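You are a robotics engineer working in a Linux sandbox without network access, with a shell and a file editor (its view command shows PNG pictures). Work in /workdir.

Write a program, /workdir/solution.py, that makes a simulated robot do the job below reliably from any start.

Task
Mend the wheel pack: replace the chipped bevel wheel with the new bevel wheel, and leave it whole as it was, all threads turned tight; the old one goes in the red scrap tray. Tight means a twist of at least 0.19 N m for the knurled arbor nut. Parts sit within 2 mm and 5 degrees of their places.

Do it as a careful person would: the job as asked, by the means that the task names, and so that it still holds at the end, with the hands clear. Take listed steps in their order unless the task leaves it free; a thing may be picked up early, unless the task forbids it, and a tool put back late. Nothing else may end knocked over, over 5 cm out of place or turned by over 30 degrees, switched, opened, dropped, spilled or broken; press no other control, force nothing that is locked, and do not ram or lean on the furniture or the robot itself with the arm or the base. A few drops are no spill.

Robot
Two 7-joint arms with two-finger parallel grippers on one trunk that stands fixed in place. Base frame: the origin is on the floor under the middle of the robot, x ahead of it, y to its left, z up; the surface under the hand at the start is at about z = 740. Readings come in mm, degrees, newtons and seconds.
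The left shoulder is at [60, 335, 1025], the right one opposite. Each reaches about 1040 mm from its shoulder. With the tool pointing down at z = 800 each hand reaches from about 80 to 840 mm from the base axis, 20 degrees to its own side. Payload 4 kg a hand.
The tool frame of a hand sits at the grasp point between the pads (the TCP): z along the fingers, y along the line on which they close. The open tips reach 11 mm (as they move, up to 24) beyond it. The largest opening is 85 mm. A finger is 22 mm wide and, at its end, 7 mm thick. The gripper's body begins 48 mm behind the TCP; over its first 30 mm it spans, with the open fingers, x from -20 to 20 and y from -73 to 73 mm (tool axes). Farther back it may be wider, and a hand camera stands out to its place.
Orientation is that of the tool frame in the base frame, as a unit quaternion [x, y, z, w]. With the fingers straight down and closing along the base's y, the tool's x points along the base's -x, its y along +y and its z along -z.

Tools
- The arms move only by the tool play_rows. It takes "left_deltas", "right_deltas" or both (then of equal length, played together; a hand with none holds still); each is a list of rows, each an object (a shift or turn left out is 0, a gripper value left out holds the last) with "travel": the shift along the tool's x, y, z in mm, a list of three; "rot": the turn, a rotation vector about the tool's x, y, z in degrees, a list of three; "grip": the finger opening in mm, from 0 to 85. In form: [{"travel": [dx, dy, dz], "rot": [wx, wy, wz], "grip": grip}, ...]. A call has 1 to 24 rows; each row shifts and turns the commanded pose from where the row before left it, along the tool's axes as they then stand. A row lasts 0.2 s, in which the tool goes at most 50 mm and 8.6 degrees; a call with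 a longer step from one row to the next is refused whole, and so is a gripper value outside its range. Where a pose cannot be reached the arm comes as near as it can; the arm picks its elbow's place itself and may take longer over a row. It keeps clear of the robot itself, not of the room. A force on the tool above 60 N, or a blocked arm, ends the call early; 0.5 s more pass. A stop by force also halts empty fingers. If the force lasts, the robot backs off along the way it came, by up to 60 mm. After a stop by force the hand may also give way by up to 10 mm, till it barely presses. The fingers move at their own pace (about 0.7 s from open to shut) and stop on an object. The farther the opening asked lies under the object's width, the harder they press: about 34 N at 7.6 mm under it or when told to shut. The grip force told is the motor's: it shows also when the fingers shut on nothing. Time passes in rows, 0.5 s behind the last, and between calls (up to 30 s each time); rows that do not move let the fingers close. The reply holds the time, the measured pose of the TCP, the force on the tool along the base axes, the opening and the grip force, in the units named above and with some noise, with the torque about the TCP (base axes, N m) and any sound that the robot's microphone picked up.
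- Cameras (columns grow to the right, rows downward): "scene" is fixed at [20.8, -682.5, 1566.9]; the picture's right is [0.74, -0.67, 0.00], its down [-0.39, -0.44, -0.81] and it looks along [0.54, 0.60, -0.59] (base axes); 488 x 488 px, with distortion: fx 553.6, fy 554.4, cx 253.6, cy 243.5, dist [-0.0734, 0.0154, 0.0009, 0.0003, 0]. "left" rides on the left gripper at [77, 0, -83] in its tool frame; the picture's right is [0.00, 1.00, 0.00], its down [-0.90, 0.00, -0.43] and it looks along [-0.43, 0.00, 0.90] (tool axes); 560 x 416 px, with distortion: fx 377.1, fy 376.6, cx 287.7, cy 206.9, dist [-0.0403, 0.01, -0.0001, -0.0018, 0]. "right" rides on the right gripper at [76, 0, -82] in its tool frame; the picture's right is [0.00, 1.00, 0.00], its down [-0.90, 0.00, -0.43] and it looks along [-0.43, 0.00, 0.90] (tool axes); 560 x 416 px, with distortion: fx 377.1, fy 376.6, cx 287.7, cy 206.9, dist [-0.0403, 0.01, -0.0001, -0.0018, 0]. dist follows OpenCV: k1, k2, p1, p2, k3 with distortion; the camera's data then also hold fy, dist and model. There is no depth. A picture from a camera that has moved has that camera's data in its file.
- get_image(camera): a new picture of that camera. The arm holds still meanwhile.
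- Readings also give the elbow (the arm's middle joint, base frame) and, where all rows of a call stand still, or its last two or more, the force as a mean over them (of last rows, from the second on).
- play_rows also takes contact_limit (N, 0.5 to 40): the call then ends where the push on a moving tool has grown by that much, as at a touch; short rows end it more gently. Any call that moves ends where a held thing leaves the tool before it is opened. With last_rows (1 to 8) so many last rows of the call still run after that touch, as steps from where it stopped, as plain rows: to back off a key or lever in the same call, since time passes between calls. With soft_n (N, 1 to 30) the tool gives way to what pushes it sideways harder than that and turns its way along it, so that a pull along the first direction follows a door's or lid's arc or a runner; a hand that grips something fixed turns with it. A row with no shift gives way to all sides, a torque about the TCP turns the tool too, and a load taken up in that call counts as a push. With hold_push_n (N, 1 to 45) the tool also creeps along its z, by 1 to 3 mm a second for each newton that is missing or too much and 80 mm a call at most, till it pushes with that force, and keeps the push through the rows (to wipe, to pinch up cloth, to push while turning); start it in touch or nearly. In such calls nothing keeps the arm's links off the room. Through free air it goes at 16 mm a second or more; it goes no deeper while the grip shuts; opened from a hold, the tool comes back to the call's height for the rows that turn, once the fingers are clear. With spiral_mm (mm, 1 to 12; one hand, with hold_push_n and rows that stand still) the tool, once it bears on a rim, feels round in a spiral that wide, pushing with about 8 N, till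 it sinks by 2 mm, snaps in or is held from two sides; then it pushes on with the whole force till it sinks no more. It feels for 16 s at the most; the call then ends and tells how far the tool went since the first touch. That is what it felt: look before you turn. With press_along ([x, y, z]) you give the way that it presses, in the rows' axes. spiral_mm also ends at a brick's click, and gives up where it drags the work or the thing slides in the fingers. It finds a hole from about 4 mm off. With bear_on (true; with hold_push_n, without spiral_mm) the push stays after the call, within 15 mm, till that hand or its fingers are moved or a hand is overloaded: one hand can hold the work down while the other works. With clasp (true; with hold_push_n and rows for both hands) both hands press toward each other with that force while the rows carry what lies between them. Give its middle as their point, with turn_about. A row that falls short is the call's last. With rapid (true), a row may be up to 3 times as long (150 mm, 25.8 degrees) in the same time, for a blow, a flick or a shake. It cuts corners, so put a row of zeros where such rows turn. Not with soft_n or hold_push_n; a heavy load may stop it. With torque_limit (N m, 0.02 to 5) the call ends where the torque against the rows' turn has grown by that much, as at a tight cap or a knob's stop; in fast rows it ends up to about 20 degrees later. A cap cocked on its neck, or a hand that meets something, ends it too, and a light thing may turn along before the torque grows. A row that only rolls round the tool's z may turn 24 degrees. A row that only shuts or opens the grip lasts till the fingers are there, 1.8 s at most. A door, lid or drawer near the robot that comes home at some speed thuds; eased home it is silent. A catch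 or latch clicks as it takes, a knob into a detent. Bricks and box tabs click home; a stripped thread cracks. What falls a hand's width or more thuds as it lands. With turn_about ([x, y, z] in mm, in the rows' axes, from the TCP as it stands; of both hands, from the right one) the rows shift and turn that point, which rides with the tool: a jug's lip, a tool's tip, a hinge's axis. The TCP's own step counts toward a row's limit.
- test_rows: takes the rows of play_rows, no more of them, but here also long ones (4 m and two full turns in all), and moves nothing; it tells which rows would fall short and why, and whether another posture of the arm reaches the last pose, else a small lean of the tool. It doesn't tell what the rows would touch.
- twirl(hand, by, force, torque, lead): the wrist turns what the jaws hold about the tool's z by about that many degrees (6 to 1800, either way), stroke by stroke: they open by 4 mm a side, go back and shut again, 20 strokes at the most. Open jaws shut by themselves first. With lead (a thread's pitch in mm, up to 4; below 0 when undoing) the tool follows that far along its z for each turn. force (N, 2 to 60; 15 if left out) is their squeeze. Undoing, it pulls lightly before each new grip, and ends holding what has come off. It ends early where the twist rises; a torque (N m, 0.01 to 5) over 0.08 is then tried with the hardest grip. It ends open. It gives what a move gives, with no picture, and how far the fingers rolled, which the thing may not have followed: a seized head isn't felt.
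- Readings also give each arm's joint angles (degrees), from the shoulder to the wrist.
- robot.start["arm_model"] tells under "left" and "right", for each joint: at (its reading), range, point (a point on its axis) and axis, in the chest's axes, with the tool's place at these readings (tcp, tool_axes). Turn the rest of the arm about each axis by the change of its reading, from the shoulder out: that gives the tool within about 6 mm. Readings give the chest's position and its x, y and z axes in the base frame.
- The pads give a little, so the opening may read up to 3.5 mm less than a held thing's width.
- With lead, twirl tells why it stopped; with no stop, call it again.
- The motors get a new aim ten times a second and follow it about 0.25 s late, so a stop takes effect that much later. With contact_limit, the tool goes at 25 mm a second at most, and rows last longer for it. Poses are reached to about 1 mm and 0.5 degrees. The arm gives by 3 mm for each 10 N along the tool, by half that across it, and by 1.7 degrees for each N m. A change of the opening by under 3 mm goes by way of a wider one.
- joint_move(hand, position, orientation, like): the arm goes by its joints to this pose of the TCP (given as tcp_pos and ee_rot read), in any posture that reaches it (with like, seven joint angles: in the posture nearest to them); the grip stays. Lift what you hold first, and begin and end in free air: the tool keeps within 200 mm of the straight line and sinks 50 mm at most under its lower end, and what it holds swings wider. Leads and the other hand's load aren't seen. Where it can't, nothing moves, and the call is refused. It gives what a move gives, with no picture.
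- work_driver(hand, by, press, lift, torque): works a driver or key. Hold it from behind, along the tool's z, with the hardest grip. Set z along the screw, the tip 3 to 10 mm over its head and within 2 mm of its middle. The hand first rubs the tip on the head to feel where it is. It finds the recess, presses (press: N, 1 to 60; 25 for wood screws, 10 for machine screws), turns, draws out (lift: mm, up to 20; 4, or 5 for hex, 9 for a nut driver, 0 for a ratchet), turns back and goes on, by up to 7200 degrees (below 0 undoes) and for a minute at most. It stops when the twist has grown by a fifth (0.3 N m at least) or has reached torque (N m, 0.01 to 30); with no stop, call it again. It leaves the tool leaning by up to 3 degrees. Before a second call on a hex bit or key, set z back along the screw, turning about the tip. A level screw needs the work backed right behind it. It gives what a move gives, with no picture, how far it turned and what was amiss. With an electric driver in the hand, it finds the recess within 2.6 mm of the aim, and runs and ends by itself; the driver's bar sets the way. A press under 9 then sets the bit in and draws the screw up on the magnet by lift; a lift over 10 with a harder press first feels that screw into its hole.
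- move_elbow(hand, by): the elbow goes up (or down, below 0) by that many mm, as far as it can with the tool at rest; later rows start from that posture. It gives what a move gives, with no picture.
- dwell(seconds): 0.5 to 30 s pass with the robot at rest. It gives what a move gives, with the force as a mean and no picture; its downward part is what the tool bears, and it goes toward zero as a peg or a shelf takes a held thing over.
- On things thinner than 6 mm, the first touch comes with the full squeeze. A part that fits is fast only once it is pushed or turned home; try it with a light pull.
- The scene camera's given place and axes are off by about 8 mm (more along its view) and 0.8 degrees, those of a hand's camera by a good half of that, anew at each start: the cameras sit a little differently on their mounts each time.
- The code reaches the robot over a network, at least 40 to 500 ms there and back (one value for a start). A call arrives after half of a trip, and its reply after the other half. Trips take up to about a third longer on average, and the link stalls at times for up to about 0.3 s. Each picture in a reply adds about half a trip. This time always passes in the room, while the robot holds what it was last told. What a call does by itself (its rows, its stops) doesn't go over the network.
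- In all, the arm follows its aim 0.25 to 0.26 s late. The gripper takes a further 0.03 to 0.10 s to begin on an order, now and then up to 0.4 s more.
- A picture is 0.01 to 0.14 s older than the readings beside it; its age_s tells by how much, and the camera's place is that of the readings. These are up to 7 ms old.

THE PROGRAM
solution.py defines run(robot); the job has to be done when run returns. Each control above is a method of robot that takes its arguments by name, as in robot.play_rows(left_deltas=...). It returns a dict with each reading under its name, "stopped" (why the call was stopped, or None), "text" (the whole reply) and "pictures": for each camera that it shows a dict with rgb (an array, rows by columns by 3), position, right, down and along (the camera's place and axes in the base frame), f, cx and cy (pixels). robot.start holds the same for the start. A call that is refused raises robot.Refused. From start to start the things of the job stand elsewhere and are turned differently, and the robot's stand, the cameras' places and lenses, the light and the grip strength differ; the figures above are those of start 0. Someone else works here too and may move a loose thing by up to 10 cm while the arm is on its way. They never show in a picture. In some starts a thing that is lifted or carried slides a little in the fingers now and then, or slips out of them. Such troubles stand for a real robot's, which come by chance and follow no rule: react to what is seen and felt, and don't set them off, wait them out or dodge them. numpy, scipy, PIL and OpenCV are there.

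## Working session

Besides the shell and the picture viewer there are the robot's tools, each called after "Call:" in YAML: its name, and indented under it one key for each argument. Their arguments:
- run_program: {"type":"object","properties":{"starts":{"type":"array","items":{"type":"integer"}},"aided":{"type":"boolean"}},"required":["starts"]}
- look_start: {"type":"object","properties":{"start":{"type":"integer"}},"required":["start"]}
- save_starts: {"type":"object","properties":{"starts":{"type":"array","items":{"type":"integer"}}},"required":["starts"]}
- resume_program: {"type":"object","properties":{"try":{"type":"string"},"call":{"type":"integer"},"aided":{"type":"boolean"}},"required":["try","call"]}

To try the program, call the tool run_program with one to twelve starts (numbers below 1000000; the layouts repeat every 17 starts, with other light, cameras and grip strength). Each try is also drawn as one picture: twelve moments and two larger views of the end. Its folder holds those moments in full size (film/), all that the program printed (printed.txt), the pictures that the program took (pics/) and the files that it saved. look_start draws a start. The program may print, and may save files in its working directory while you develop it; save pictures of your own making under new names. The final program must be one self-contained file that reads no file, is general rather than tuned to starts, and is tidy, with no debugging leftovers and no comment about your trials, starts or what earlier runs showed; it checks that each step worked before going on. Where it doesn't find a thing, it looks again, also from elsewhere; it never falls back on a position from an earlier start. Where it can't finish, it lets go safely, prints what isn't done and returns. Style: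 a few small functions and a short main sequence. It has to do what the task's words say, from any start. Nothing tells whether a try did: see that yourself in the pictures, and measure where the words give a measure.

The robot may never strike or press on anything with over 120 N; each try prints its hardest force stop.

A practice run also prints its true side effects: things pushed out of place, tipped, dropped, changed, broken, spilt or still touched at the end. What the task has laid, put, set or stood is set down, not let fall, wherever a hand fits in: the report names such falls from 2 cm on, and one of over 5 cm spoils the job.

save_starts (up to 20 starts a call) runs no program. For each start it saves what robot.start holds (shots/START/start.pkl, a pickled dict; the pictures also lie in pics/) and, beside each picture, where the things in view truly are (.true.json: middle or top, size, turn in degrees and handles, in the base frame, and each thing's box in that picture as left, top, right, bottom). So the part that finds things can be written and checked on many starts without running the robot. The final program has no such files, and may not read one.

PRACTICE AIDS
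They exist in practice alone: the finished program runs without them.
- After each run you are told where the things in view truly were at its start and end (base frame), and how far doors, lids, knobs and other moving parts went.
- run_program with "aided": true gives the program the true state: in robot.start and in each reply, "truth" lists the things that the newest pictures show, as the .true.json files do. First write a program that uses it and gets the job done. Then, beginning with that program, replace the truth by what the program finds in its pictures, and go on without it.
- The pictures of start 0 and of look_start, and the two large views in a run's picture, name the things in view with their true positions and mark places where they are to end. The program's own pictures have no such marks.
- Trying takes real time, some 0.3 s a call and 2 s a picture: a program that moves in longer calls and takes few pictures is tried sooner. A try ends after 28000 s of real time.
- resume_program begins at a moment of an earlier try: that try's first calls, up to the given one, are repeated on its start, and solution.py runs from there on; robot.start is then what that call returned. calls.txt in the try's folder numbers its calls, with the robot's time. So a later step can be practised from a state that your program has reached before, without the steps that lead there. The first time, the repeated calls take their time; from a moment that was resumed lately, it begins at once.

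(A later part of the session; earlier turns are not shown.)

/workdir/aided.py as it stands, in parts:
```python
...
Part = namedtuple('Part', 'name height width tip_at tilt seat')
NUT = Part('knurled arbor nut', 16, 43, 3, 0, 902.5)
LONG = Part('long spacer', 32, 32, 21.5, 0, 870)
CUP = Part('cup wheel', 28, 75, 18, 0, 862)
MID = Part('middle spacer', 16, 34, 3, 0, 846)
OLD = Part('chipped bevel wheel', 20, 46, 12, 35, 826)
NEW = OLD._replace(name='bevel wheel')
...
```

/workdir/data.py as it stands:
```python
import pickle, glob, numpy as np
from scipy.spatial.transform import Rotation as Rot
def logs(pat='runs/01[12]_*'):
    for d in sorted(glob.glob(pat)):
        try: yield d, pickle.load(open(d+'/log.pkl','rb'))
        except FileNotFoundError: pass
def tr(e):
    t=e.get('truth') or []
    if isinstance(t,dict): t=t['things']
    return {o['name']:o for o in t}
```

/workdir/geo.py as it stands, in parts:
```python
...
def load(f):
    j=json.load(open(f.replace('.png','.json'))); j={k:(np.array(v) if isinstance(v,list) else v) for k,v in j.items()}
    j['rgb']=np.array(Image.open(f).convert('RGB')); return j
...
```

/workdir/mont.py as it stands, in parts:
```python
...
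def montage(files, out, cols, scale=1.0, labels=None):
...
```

View /workdir/view/m1.png

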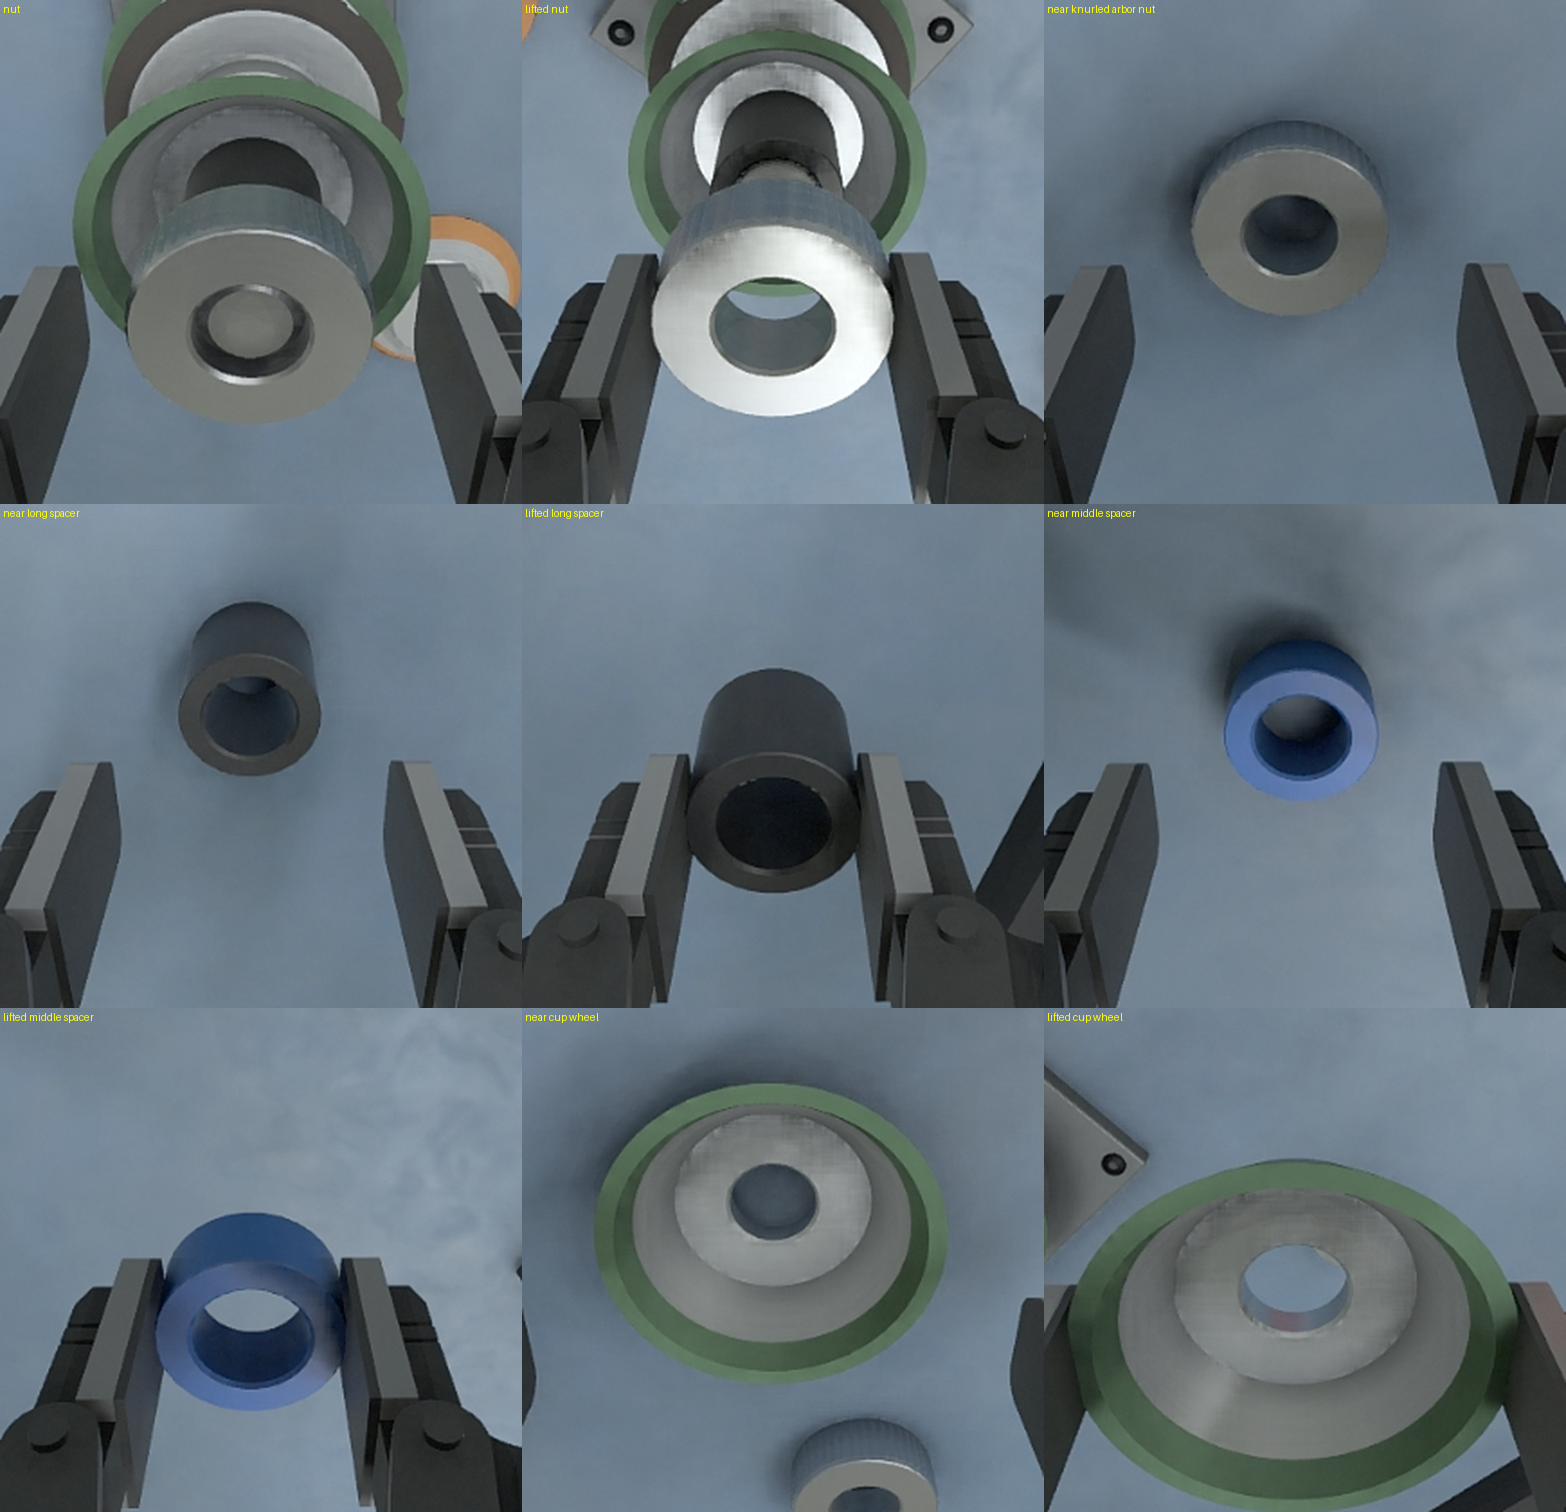

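```bash
cd /workdir && cat > vis1.py <<'EOF'
import numpy as np, cv2
from scipy.spatial.transform import Rotation as Rot
from scipy.optimize import least_squares
UP = np.array([0, 0, 1.])
class View:
    def __init__(self, pic, fix=np.zeros(6)):
        axes = np.array([pic['right'], pic['down'], pic['along']], float)
        self.place = np.array(pic['position'], float) + fix[:3] @ axes
        self.axes = Rot.from_rotvec(fix[3:], degrees=True).as_matrix().T @ axes
        self.pic = pic
        self.rgb = cv2.GaussianBlur(pic['rgb'].astype(np.float32), (0, 0), 0.8)
    def project(self, P):
        q = ((P - self.place) @ self.axes.T).astype(np.float32)
        x, y = q[..., 0] / q[..., 2], q[..., 1] / q[..., 2]
        k1, k2, p1, p2, k3 = map(float, self.pic['dist'])
        r = x * x + y * y; k = 1 + r * (k1 + r * (k2 + r * k3))
        u = (x * k + 2 * p1 * x * y + p2 * (r + 2 * x * x)) * float(self.pic['f']) + float(self.pic['cx'])
        v = (y * k + p1 * (r + 2 * y * y) + 2 * p2 * x * y) * float(self.pic['fy']) + float(self.pic['cy'])
        return u, v
    def sample(self, img, P):
        u, v = self.project(P)
        return cv2.remap(img, u, v, cv2.INTER_LINEAR, borderMode=cv2.BORDER_REPLICATE)
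def ring(r, z, n=48):
    a = (np.arange(n) + .5) * 2 * np.pi / n
    return np.c_[r * np.cos(a), r * np.sin(a), np.full(n, z)]
def outline(view, c, circles):
    P = []
    for r, z, *half in circles:
        p = ring(r, z)
        if half: p = p[p[:, :2] @ (view.place - c)[:2] > r * r]
        P.append(p)
    P = np.vstack(P)
    return P, P * [1, 1, 0] / np.linalg.norm(P[:, :2], axis=1)[:, None]
def edge_score(view, C, P, N, d, sat=15):
    g = np.linalg.norm(view.sample(view.rgb, C[:, None] + (P + N * d)) - view.sample(view.rgb, C[:, None] + (P - N * d)), axis=2)
    return (g / (g + sat)).mean(1)
def fit(view, c, circles, span=6, depth=0):
    c = np.array(c, float)
    px = np.linalg.norm(c - view.place) / view.pic['f']
    P, N = outline(view, c, circles)
    ray = (c - view.place) / np.linalg.norm(c - view.place)
    step = 1.5 * px; n = int(span / step) + 1; m = int(np.ceil(depth / step / 4))
    for k in range(3):
        G = np.mgrid[-n:n + 1, -n:n + 1, -m:m + 1].reshape(3, -1).T * step
        C = c + G * [1, 1, 0] + G[:, 2:] * ray * 4
        s = np.concatenate([edge_score(view, C[i:i + 4000], P, N, px * (1.5 if k == 0 else 1)) for i in range(0, len(C), 4000)]); c = C[s.argmax()]
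        ray = (c - view.place) / np.linalg.norm(c - view.place)
        step, n, m = step / 3, 4, 4 * (depth > 0)
    return c, s.max()
def draw(view, c, circles, scale=2, half=90):
    im = cv2.resize((255 * (view.pic['rgb'] / 255.) ** .7).astype(np.uint8), None, fx=scale, fy=scale, interpolation=cv2.INTER_CUBIC)
    P, N = outline(view, c, circles); u, v = view.project(c + P)
    for a, b in zip(u, v): cv2.circle(im, (int(round((a + .5) * scale - .5)), int(round((b + .5) * scale - .5))), 1, (255, 0, 0), -1)
    a, b = int(u.mean() * scale), int(v.mean() * scale); h = half * scale
    im = np.pad(im, ((h * 3, h * 3), (h * 3, h * 3), (0, 0)))
    return im[b + 2 * h:b + 4 * h, a + 2 * h:a + 4 * h]
EOF
cat > t1.py <<'EOF'
from data import *; from vis1 import *; from mont import montage
np.set_printoptions(suppress=True, precision=2, linewidth=200)
M = {'knurled arbor nut': (16, [(21.5, 16), (10.6, 16), (21.5, 0, 1)]), 'long spacer': (32, [(16, 32), (10.6, 32), (16, 0, 1)]),
     'middle spacer': (16, [(17, 16), (10.6, 16), (17, 0, 1)]), 'cup wheel': (28, [(37.5, 28), (33.5, 28), (23.5, 8), (10.6, 8)]),
     'bevel wheel': (20, [(44, 1), (36.5, 8), (10.6, 20)])}
data = {k: [] for k in M}
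for d, L in logs():
    for e in L:
        for k in M:
            if e['tag'] == 'near ' + k and k in tr(e): data[k].append((View(e['pic']), np.array(tr(e)[k]['centre']) - UP * M[k][0] / 2))
import matplotlib; matplotlib.use('Agg'); import matplotlib.pyplot as plt
fig, ax = plt.subplots(1, 5, figsize=(20, 5)); ims = []
for a, (k, (h, circ)) in zip(ax, M.items()):
    rs = np.arange(6, 48, .2); zs = np.arange(-3, h + 4, .5); S = np.zeros((len(zs), len(rs)))
    for i, (v, c0) in enumerate(data[k]):
        c, s = fit(v, c0, circ, 9, 10); print(k[:6], c - c0, round(s, 2), end=' | ')
        if i < 4: ims.append(draw(v, c, circ, 2, 100 if 'wheel' in k else 100))
        for j, z in enumerate(zs):
            P = np.array([ring(r, z) for r in rs]); N = ring(1, 0) * .4
            g = np.linalg.norm(v.sample(v.rgb, c + P + N) - v.sample(v.rgb, c + P - N), axis=2); S[j] += (g / (g + 15)).mean(1)
    print()
    a.imshow(S, origin='lower', extent=[rs[0], rs[-1], zs[0], zs[-1]]); a.set_title(k)
    from scipy.ndimage import maximum_filter
    pk = np.argwhere((S == maximum_filter(S, (7, 5))) & (S > .55 * S.max()))
    print('   peaks', [(round(rs[b], 1), zs[a_], round(S[a_, b] / len(data[k]), 2)) for a_, b in pk])
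plt.tight_layout(); plt.savefig('view/p1.png', dpi=80)
montage(ims, 'view/m1.png', 4, .8)
EOF
python t1.py 2>&1 | sed 's/np.float64//g'
```

```text
Traceback (most recent call last):
  File "/workdir/t1.py", line 11, in <module>
    import matplotlib; matplotlib.use('Agg'); import matplotlib.pyplot as plt
    ^^^^^^^^^^^^^^^^^
ModuleNotFoundError: No module named 'matplotlib'
```

```bash
cd /workdir && sed -i '/matplotlib/d; /^fig, ax/c\ims = []; maps = []' t1.py && sed -i 's/for a, (k, (h, circ)) in zip(ax, M.items()):/for k, (h, circ) in M.items():/; /a.imshow/d; /^plt\./d' t1.py && python t1.py 2>&1 | sed 's/np.float64//g'
```

```text
knurle [ 4.64 -0.65 -1.29] 0.63 | knurle [-2.05 -0.53 -2.29] 0.79 | knurle [ 1.    2.94 -1.01] 0.65 | knurle [-1.41 -2.4  -2.28] 0.77 | knurle [-4.1  -2.29 -3.76] 0.64 | knurle [-2.94 -0.14 -3.03] 0.79 | knurle [ 2.12 -2.16 -3.54] 0.81 | knurle [-0.35  1.91 -0.5 ] 0.7 | 
   peaks [((10.6), (15.5), (0.82)), ((21.4), (16.0), (0.71))]
long s [ 3.83  2.7  -0.87] 0.54 | long s [-1.51 -0.48  0.  ] 0.72 | long s [ 2.27  1.25 -1.15] 0.6 | long s [-1.38 -2.48 -0.87] 0.64 | long s [ 1.72 -3.92 -1.72] 0.71 | long s [-0.41  1.84 -2.58] 0.6 | long s [ 0.59 -4.5  -2.29] 0.6 | long s [-1.87  1.94  0.87] 0.69 | 
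   peaks [((16.2), (1.0), (0.38)), ((13.6), (27.0), (0.37)), ((10.8), (32.0), (0.6)), ((16.0), (32.0), (0.63))]
middle [ 3.73 -0.85 -1.78] 0.62 | middle [-0.25  1.74 -2.06] 0.68 | middle [-3.9   0.89 -1.77] 0.67 | middle [-0.99 -3.25 -2.56] 0.61 | middle [-4.58 -0.82 -4.09] 0.63 | middle [ 1.5   2.6  -3.02] 0.7 | middle [-2.43 -3.22 -3.35] 0.65 | middle [-1.53  1.96 -0.26] 0.69 | 
   peaks [((17.8), (3.5), (0.44)), ((14.4), (9.5), (0.43)), ((10.6), (15.5), (0.72)), ((17.0), (16.0), (0.61))]
cup wh [ 4.44 -2.37  0.  ] 0.63 | cup wh [-1.08 -1.93 -0.53] 0.8 | cup wh [0.97 2.99 0.  ] 0.67 | cup wh [ 0.64 -3.11 -1.34] 0.73 | cup wh [-2.51 -2.88 -2.15] 0.76 | cup wh [-1.85  1.36 -1.58] 0.74 | cup wh [-2.02 -3.16 -1.84] 0.65 | cup wh [0.8  1.54 0.54] 0.68 | 
   peaks [((8.4), (1.0), (0.51)), ((10.6), (7.0), (0.84)), ((23.4), (8.0), (0.75)), ((30.6), (21.5), (0.67)), ((29.4), (23.5), (0.51)), ((33.4), (28.0), (0.61)), ((37.4), (28.0), (0.59))]
bevel  [ 0.77 -2.77  1.26] 0.79 | bevel  [-0.73 -5.19  9.24] 0.85 | bevel  [ 2.69  0.37 -0.97] 0.83 | bevel  [ 4.07  2.81 -0.64] 0.81 | bevel  [  2.05  -0.04 -11.35] 0.83 | bevel  [-2.17  2.37 -5.09] 0.8 | bevel  [ 1.85  0.74 -2.58] 0.85 | bevel  [-3.33 -1.56 -0.95] 0.57 | bevel  [-3.69 -2.18 -0.63] 0.78 | bevel  [-3.71 -2.22 -0.96] 0.81 | bevel  [-3.03  2.08  1.59] 0.83 | 
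   peaks [((43.8), (2.5), (0.65)), ((36.2), (8.0), (0.85)), ((24.4), (9.0), (0.7)), ((23.6), (17.0), (0.67)), ((22.4), (19.0), (0.77)), ((11.0), (20.5), (0.86)), ((23.2), (20.5), (0.67))]
```

View /workdir/view/m1.png

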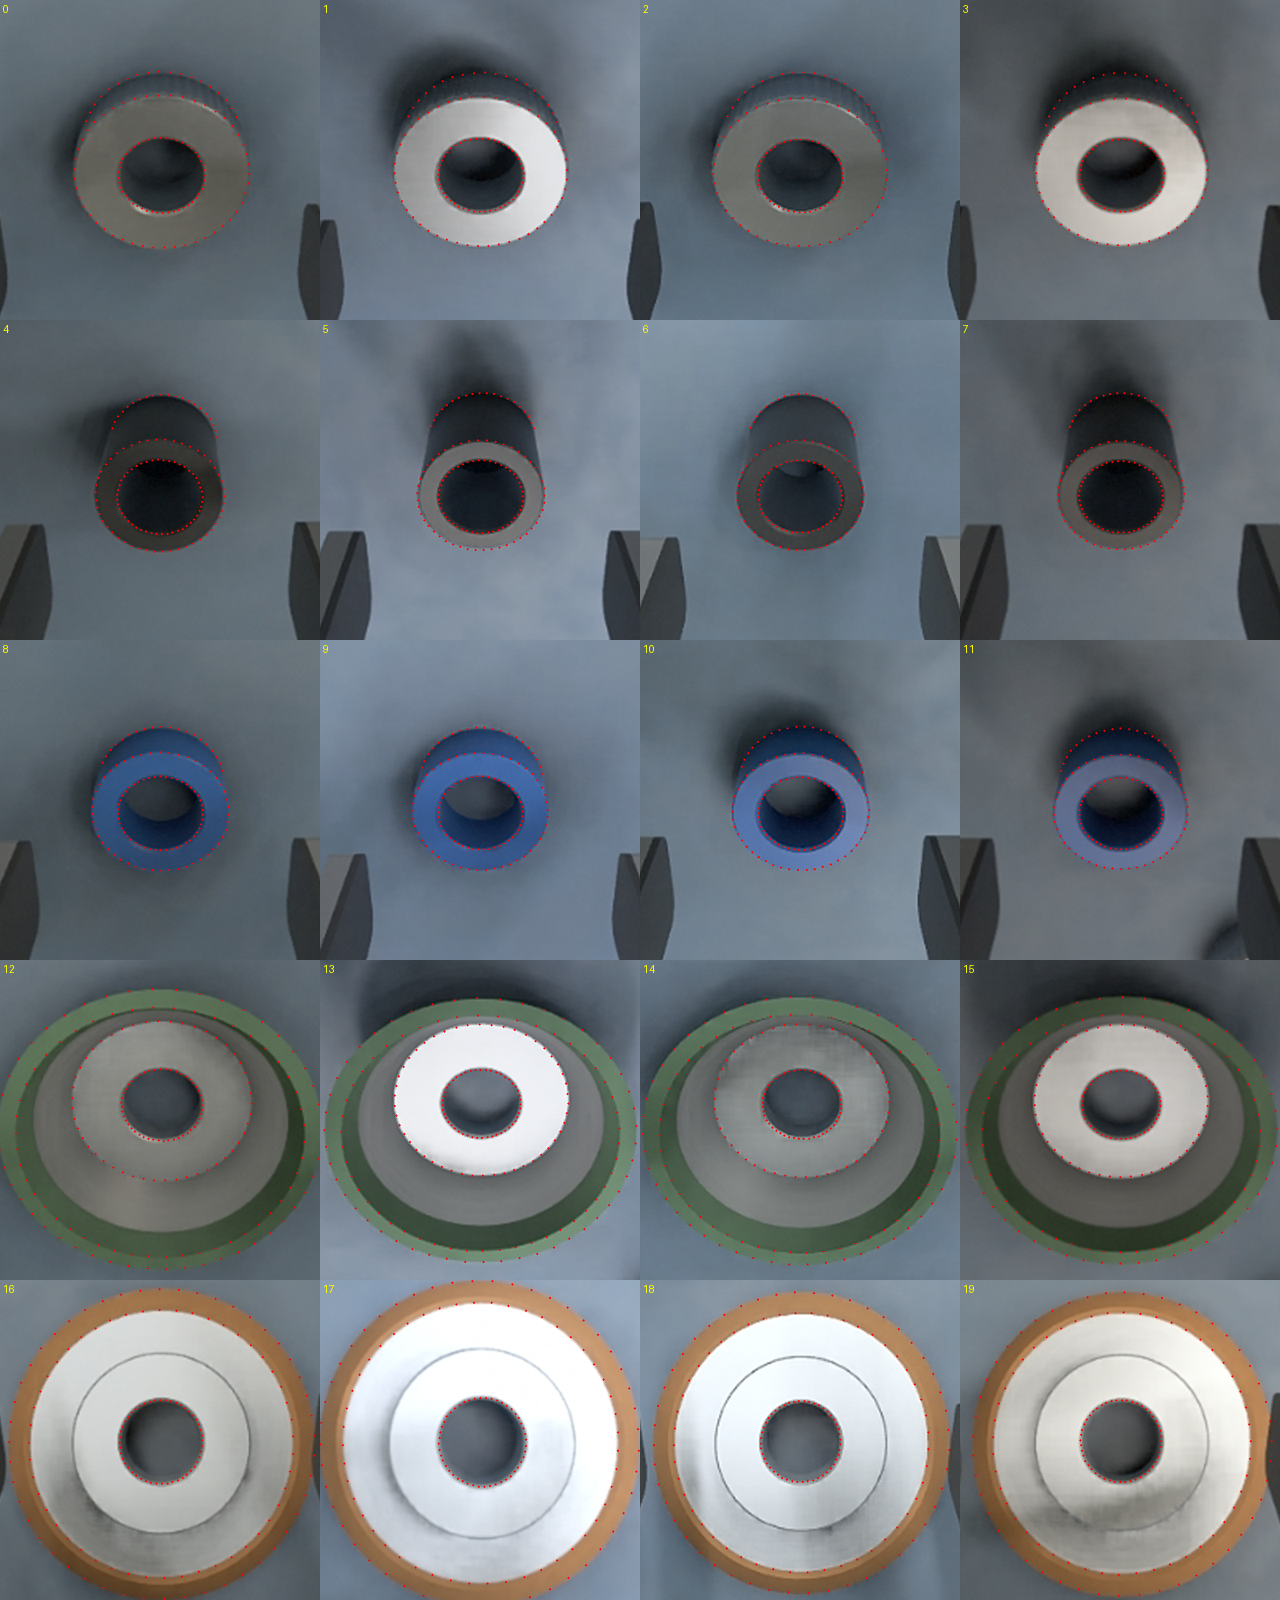

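```bash
cd /workdir && cat > t2.py <<'EOF'
from data import *; from vis1 import *; from mont import montage
np.set_printoptions(suppress=True, precision=2, linewidth=200)
M = {'knurled arbor nut': (16, [(21.4, 16), (10.6, 15.7), (21.5, 0, 1)], [(16, 16), (36, 0)]), 'long spacer': (32, [(16, 32), (10.7, 32), (16, 0, 1)], [(13.3, 32), (30, 16)]),
     'middle spacer': (16, [(17, 16), (10.6, 15.7), (17, 0, 1)], [(14, 16), (28, 8)]), 'cup wheel': (28, [(37.5, 28), (33.4, 28), (30.6, 21.5), (23.4, 8), (10.6, 7.5)], [(35.5, 28), (17, 8)]),
     'bevel wheel': (20, [(44, 2), (36.2, 8), (11, 20)], [(40.5, 5), (30, 8), (17, 20)])}
R = {}
def col(v, P):
    L = np.log(v.rgb + 4); f = np.dstack([L[..., 0] - L[..., 1], L[..., 2] - L[..., 1], L.mean(2)])
    b = np.median(f[:250].reshape(-1, 3), 0)
    return np.median(v.sample(f, P[None])[0], 0), b
for d, L in logs():
    for e in L:
        for k in M:
            if e['tag'] in ('near ' + k, 'high ' + k) and k in tr(e):
                v = View(e['pic']); c, s = fit(v, np.array(tr(e)[k]['centre']) - UP * M[k][0] / 2, M[k][1], 10, 0)
                for b in M[k][2]:
                    a, bb = col(v, c + ring(*b)); R.setdefault((k, b), []).append(np.r_[a, a - bb]); 
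                R.setdefault('bench', []).append(np.r_[bb, 0, 0, 0])
        if e['tag'] == 'tray':
            v = View(e['pic']); a, bb = col(v, np.array(tr(e)['red scrap tray inside']['top']) + ring(58, 0)); R.setdefault('tray', []).append(np.r_[a, a - bb])
for k, a in R.items():
    a = np.array(a); print(k, len(a)); print('   min', a.min(0), '\n   med', np.median(a, 0), '\n   max', a.max(0))
EOF
python t2.py
```

```text
tray 9
   min [ 0.54 -0.11  4.47  0.72 -0.17 -0.15] 
   med [ 0.62 -0.04  4.62  0.75 -0.16 -0.1 ] 
   max [ 0.67  0.03  4.86  0.77 -0.14 -0.06]
('bevel wheel', (40.5, 5)) 22
   min [ 0.27 -0.6   4.13  0.36 -0.68 -0.41] 
   med [ 0.42 -0.52  4.43  0.55 -0.62 -0.34] 
   max [ 0.47 -0.2   4.79  0.58 -0.29 -0.1 ]
('bevel wheel', (30, 8)) 22
   min [-0.05 -0.06  4.97  0.09 -0.13  0.13] 
   med [-0.   -0.01  5.39  0.12 -0.1   0.62] 
   max [ 0.03  0.05  5.54  0.15 -0.07  0.77]
('bevel wheel', (17, 20)) 22
   min [-0.05 -0.08  4.95  0.08 -0.13  0.11] 
   med [-0.   -0.01  5.45  0.11 -0.1   0.69] 
   max [ 0.03  0.05  5.55  0.15 -0.07  0.76]
bench 86
   min [-0.19  0.04  4.21  0.    0.    0.  ] 
   med [-0.14  0.1   4.67  0.    0.    0.  ] 
   max [-0.07  0.18  4.91  0.    0.    0.  ]
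('middle spacer', (14, 16)) 16
   min [-0.62  0.33  3.91 -0.47  0.26 -0.63] 
   med [-0.44  0.51  4.5  -0.3   0.41 -0.13] 
   max [-0.15  0.63  4.88 -0.05  0.47  0.18]
('middle spacer', (28, 8)) 16
   min [-0.19  0.07  4.16 -0.03 -0.01 -0.28] 
   med [-0.15  0.11  4.53 -0.01  0.01 -0.06] 
   max [-0.08  0.2   4.82  0.03  0.03  0.11]
('cup wheel', (35.5, 28)) 16
   min [-0.33 -0.37  3.98 -0.15 -0.45 -0.38] 
   med [-0.28 -0.31  4.44 -0.14 -0.42 -0.19] 
   max [-0.22 -0.24  4.64 -0.13 -0.38 -0.05]
('cup wheel', (17, 8)) 16
   min [-0.05 -0.09  4.56  0.1  -0.15  0.09] 
   med [-0.01 -0.02  5.19  0.13 -0.12  0.59] 
   max [ 0.04  0.03  5.54  0.14 -0.09  0.92]
('long spacer', (13.3, 32)) 16
   min [-0.05 -0.09  3.35  0.13 -0.16 -1.14] 
   med [ 0.   -0.04  4.16  0.13 -0.13 -0.44] 
   max [ 0.05  0.03  4.52  0.16 -0.12 -0.17]
('long spacer', (30, 16)) 16
   min [-0.22  0.06  4.27 -0.03 -0.02 -0.21] 
   med [-0.13  0.11  4.63  0.01  0.    0.  ] 
   max [-0.08  0.17  4.77  0.02  0.02  0.07]
('knurled arbor nut', (16, 16)) 16
   min [-0.04 -0.1   4.21  0.08 -0.2  -0.27] 
   med [ 0.   -0.03  5.13  0.14 -0.13  0.58] 
   max [ 0.04  0.02  5.55  0.16 -0.05  0.88]
('knurled arbor nut', (36, 0)) 16
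   min [-0.2   0.03  4.22 -0.01 -0.01 -0.29] 
   med [-0.13  0.1   4.67  0.   -0.   -0.  ] 
   max [-0.06  0.15  4.81  0.02  0.01  0.1 ]
```

```bash
cd /workdir && df -h . | tail -1; du -sh runs; grep -h "^home\|^survey" runs/012_start4/printed.txt runs/012_start1/printed.txt | cut -c1-220; ls runs/012_start4/pics | head -8; grep -n -A14 "LOST" runs/012_start13/printed.txt | cut -c1-260 | head -40; tail -8 runs/012_start13/calls.txt | cut -c1-200; python -c "
import pickle
s=pickle.load(open('shots/7/start.pkl','rb')); print([ (j['range']) for j in s['arm_model']['left']['joints']] if 'joints' in s['arm_model']['left'] else s['arm_model']['left'])"
```

```text
/dev/vda        252G  1.9G   80G   3% /
499M	runs
survey l 2.7 [ 500.2  229.9 1079.9] h-103 t25.2 F [-0.2 -0.1 -0.7] Tz 0.02 85.3 0.1 [-11  23 -11  77 -20  87 106] [222.4, 364.1, 1409.3]  
home l 5.4 [ 399.4  302.8 1049.9] h-90 t0.1 F [0.1 1.  1. ] Tz -0.01 85.3 0.2 [ -3   5  -8 101   1  74  85] [97.1, 337.0, 1442.2]  
survey r 8.1 [ 499.4 -229.9 1080.1] h103 t25.1 F [-0.5  0.2 -0.1] Tz 0.00 85.2 0.1 [-37  34 -60  76   4  83  85] [237.6, -473.3, 1377.9]  
home r 222.2 [ 400.  -299.4 1049.1] h-3 t0.5 F [0.3 0.4 0.4] Tz -0.01 64.2 0.0 [  4   5  -1 101   0  74  -8] [97.2, -334.0, 1443.8]  
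home l 254.2 [ 398.7  301.9 1048.8] h-31 t0.6 F [-0.2  0.4 -0.1] Tz -0.01 64.3 0.0 [ 29   5  28 102  -3  74  30] [97.1, 317.4, 1444.1]  
survey r 2.9 [ 499.9 -229.8 1079.6] h103 t24.9 F [0.6 0.  0.6] Tz 0.03 85.0 0.0 [-22  25 -30  76 -12  85  99] [221.8, -403.2, 1404.5]  
home r 6.4 [ 399.9 -301.8 1049.5] h90 t0.3 F [-0.8  0.5  0.2] Tz 0.00 85.0 0.2 [-19   7 -26 100   3  75  82] [101.0, -349.2, 1445.1]  
survey l 9.3 [ 500.6  229.9 1079.9] h-104 t25.2 F [ 1.5 -0.4  1. ] Tz -0.02 85.1 0.0 [-26  27 -38  76  -9  84  96] [227.4, 420.0, 1396.4]  
home l 198.1 [ 398.7  302.1 1050.6] h30 t-0.1 F [ 0.1 -0.5  1.3] Tz 0.00 52.0 0.1 [ 11   5   7 100  -1  75 -33] [98.8, 327.9, 1443.5]  
home r 229.2 [ 400.1 -300.  1049.5] h-31 t0.4 F [0.  0.3 0.5] Tz 0.00 64.6 0.1 [ 49   5  49 102  -4  74 -30] [95.6, -301.9, 1440.3]  
000_left.json
000_left.png
000_right.json
000_right.png
000_scene.json
000_scene.png
002_left.json
002_left.png
31:LOST l 239.3 [516.  185.  928.2] h-130 t34.9 F [-0.4 -0.7  2.1] Tz 0.03 30.8 0.0   ['stopped in row 7 (left hand): the held thing left the tool; the commanded pose is now the measured one'] | bevel w [514.0, 179.0, 750.0] y-103.0 t0 rel [-97.1  -0.4 149.5]
32-t: 239.3
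33-left_tcp_pos: [516.0, 185.0, 928.2]
34-left_ee_rot: [-0.407, 0.863, -0.133, -0.269]
35-left_force: [-0.4, -0.7, 2.1]
36-left_ft_torque: [0.12, -0.13, 0.03]
37-left_opening: 30.8
38-left_grasp_force: 0.0
39-left_joint angles: [-9.5, 45.1, -19.0, 74.4, -15.9, 81.9, 128.0]
40-left_elbow: [351.8, 385.3, 1324.0]
41-right_tcp_pos: [399.6, -302.0, 1050.8]
42-right_ee_rot: [0.966, -0.26, -0.002, 0.0]
43-right_force: [0.6, -0.1, 0.0]
44-right_ft_torque: [0.05, -0.01, 0.04]
45-right_opening: 64.7
--
53:LOST2 l 242.6 [515.6 185.5 924.9] h-130 t35.0 F [-1.1  0.1 -0.2] Tz 0.02 30.8 0.1    | bevel w [514.0, 179.0, 750.0] y-103.0 t0 rel [-95.3  -1.6 146.8]
54-                                                                                                                                                                                                                                                                 
120 235.2 s play_rows
121 236.6 s play_rows
122 236.9 s get_image
123 239.3 s play_rows
124 239.6 s get_image
125 242.6 s dwell
126 242.9 s get_image
127 243.4 s get_image
{'at': [129.19, -24.06, 81.59, 80.5, 24.38, 102.01, 137.01], 'range': [[-175.0, 175.0], [-126.0, 126.0], [-175.0, 175.0], [2.0, 145.0], [-175.0, 175.0], [-117.0, 117.0], [-175.0, 175.0]], 'point': [[60.0, 330.0, -128.4], [64.2, 326.6, 0.0], [123.3, 389.0, 192.1], [173.1, 451.6, 386.8], [317.9, 308.9, 433.0], [393.6, 238.2, 455.2], [393.7, 237.9, 287.8]], 'axis': [[0.0, 0.0, -1.0], [0.7751, -0.6319, 0.0], [0.2576, 0.316, 0.9131], [0.6841, 0.6078, -0.4033], [0.7156, -0.6664, 0.2095], [0.6815, 0.7319, 0.0004], [0.0013, -0.0007, -1.0]], 'slides': [False, False, False, False, False, False, False], 'tcp': [393.9, 237.8, 145.7], 'tool_axes': [[-1.0, -0.0007, -0.0013], [-0.0007, 1.0, -0.0007], [0.0013, -0.0007, -1.0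]]}
```

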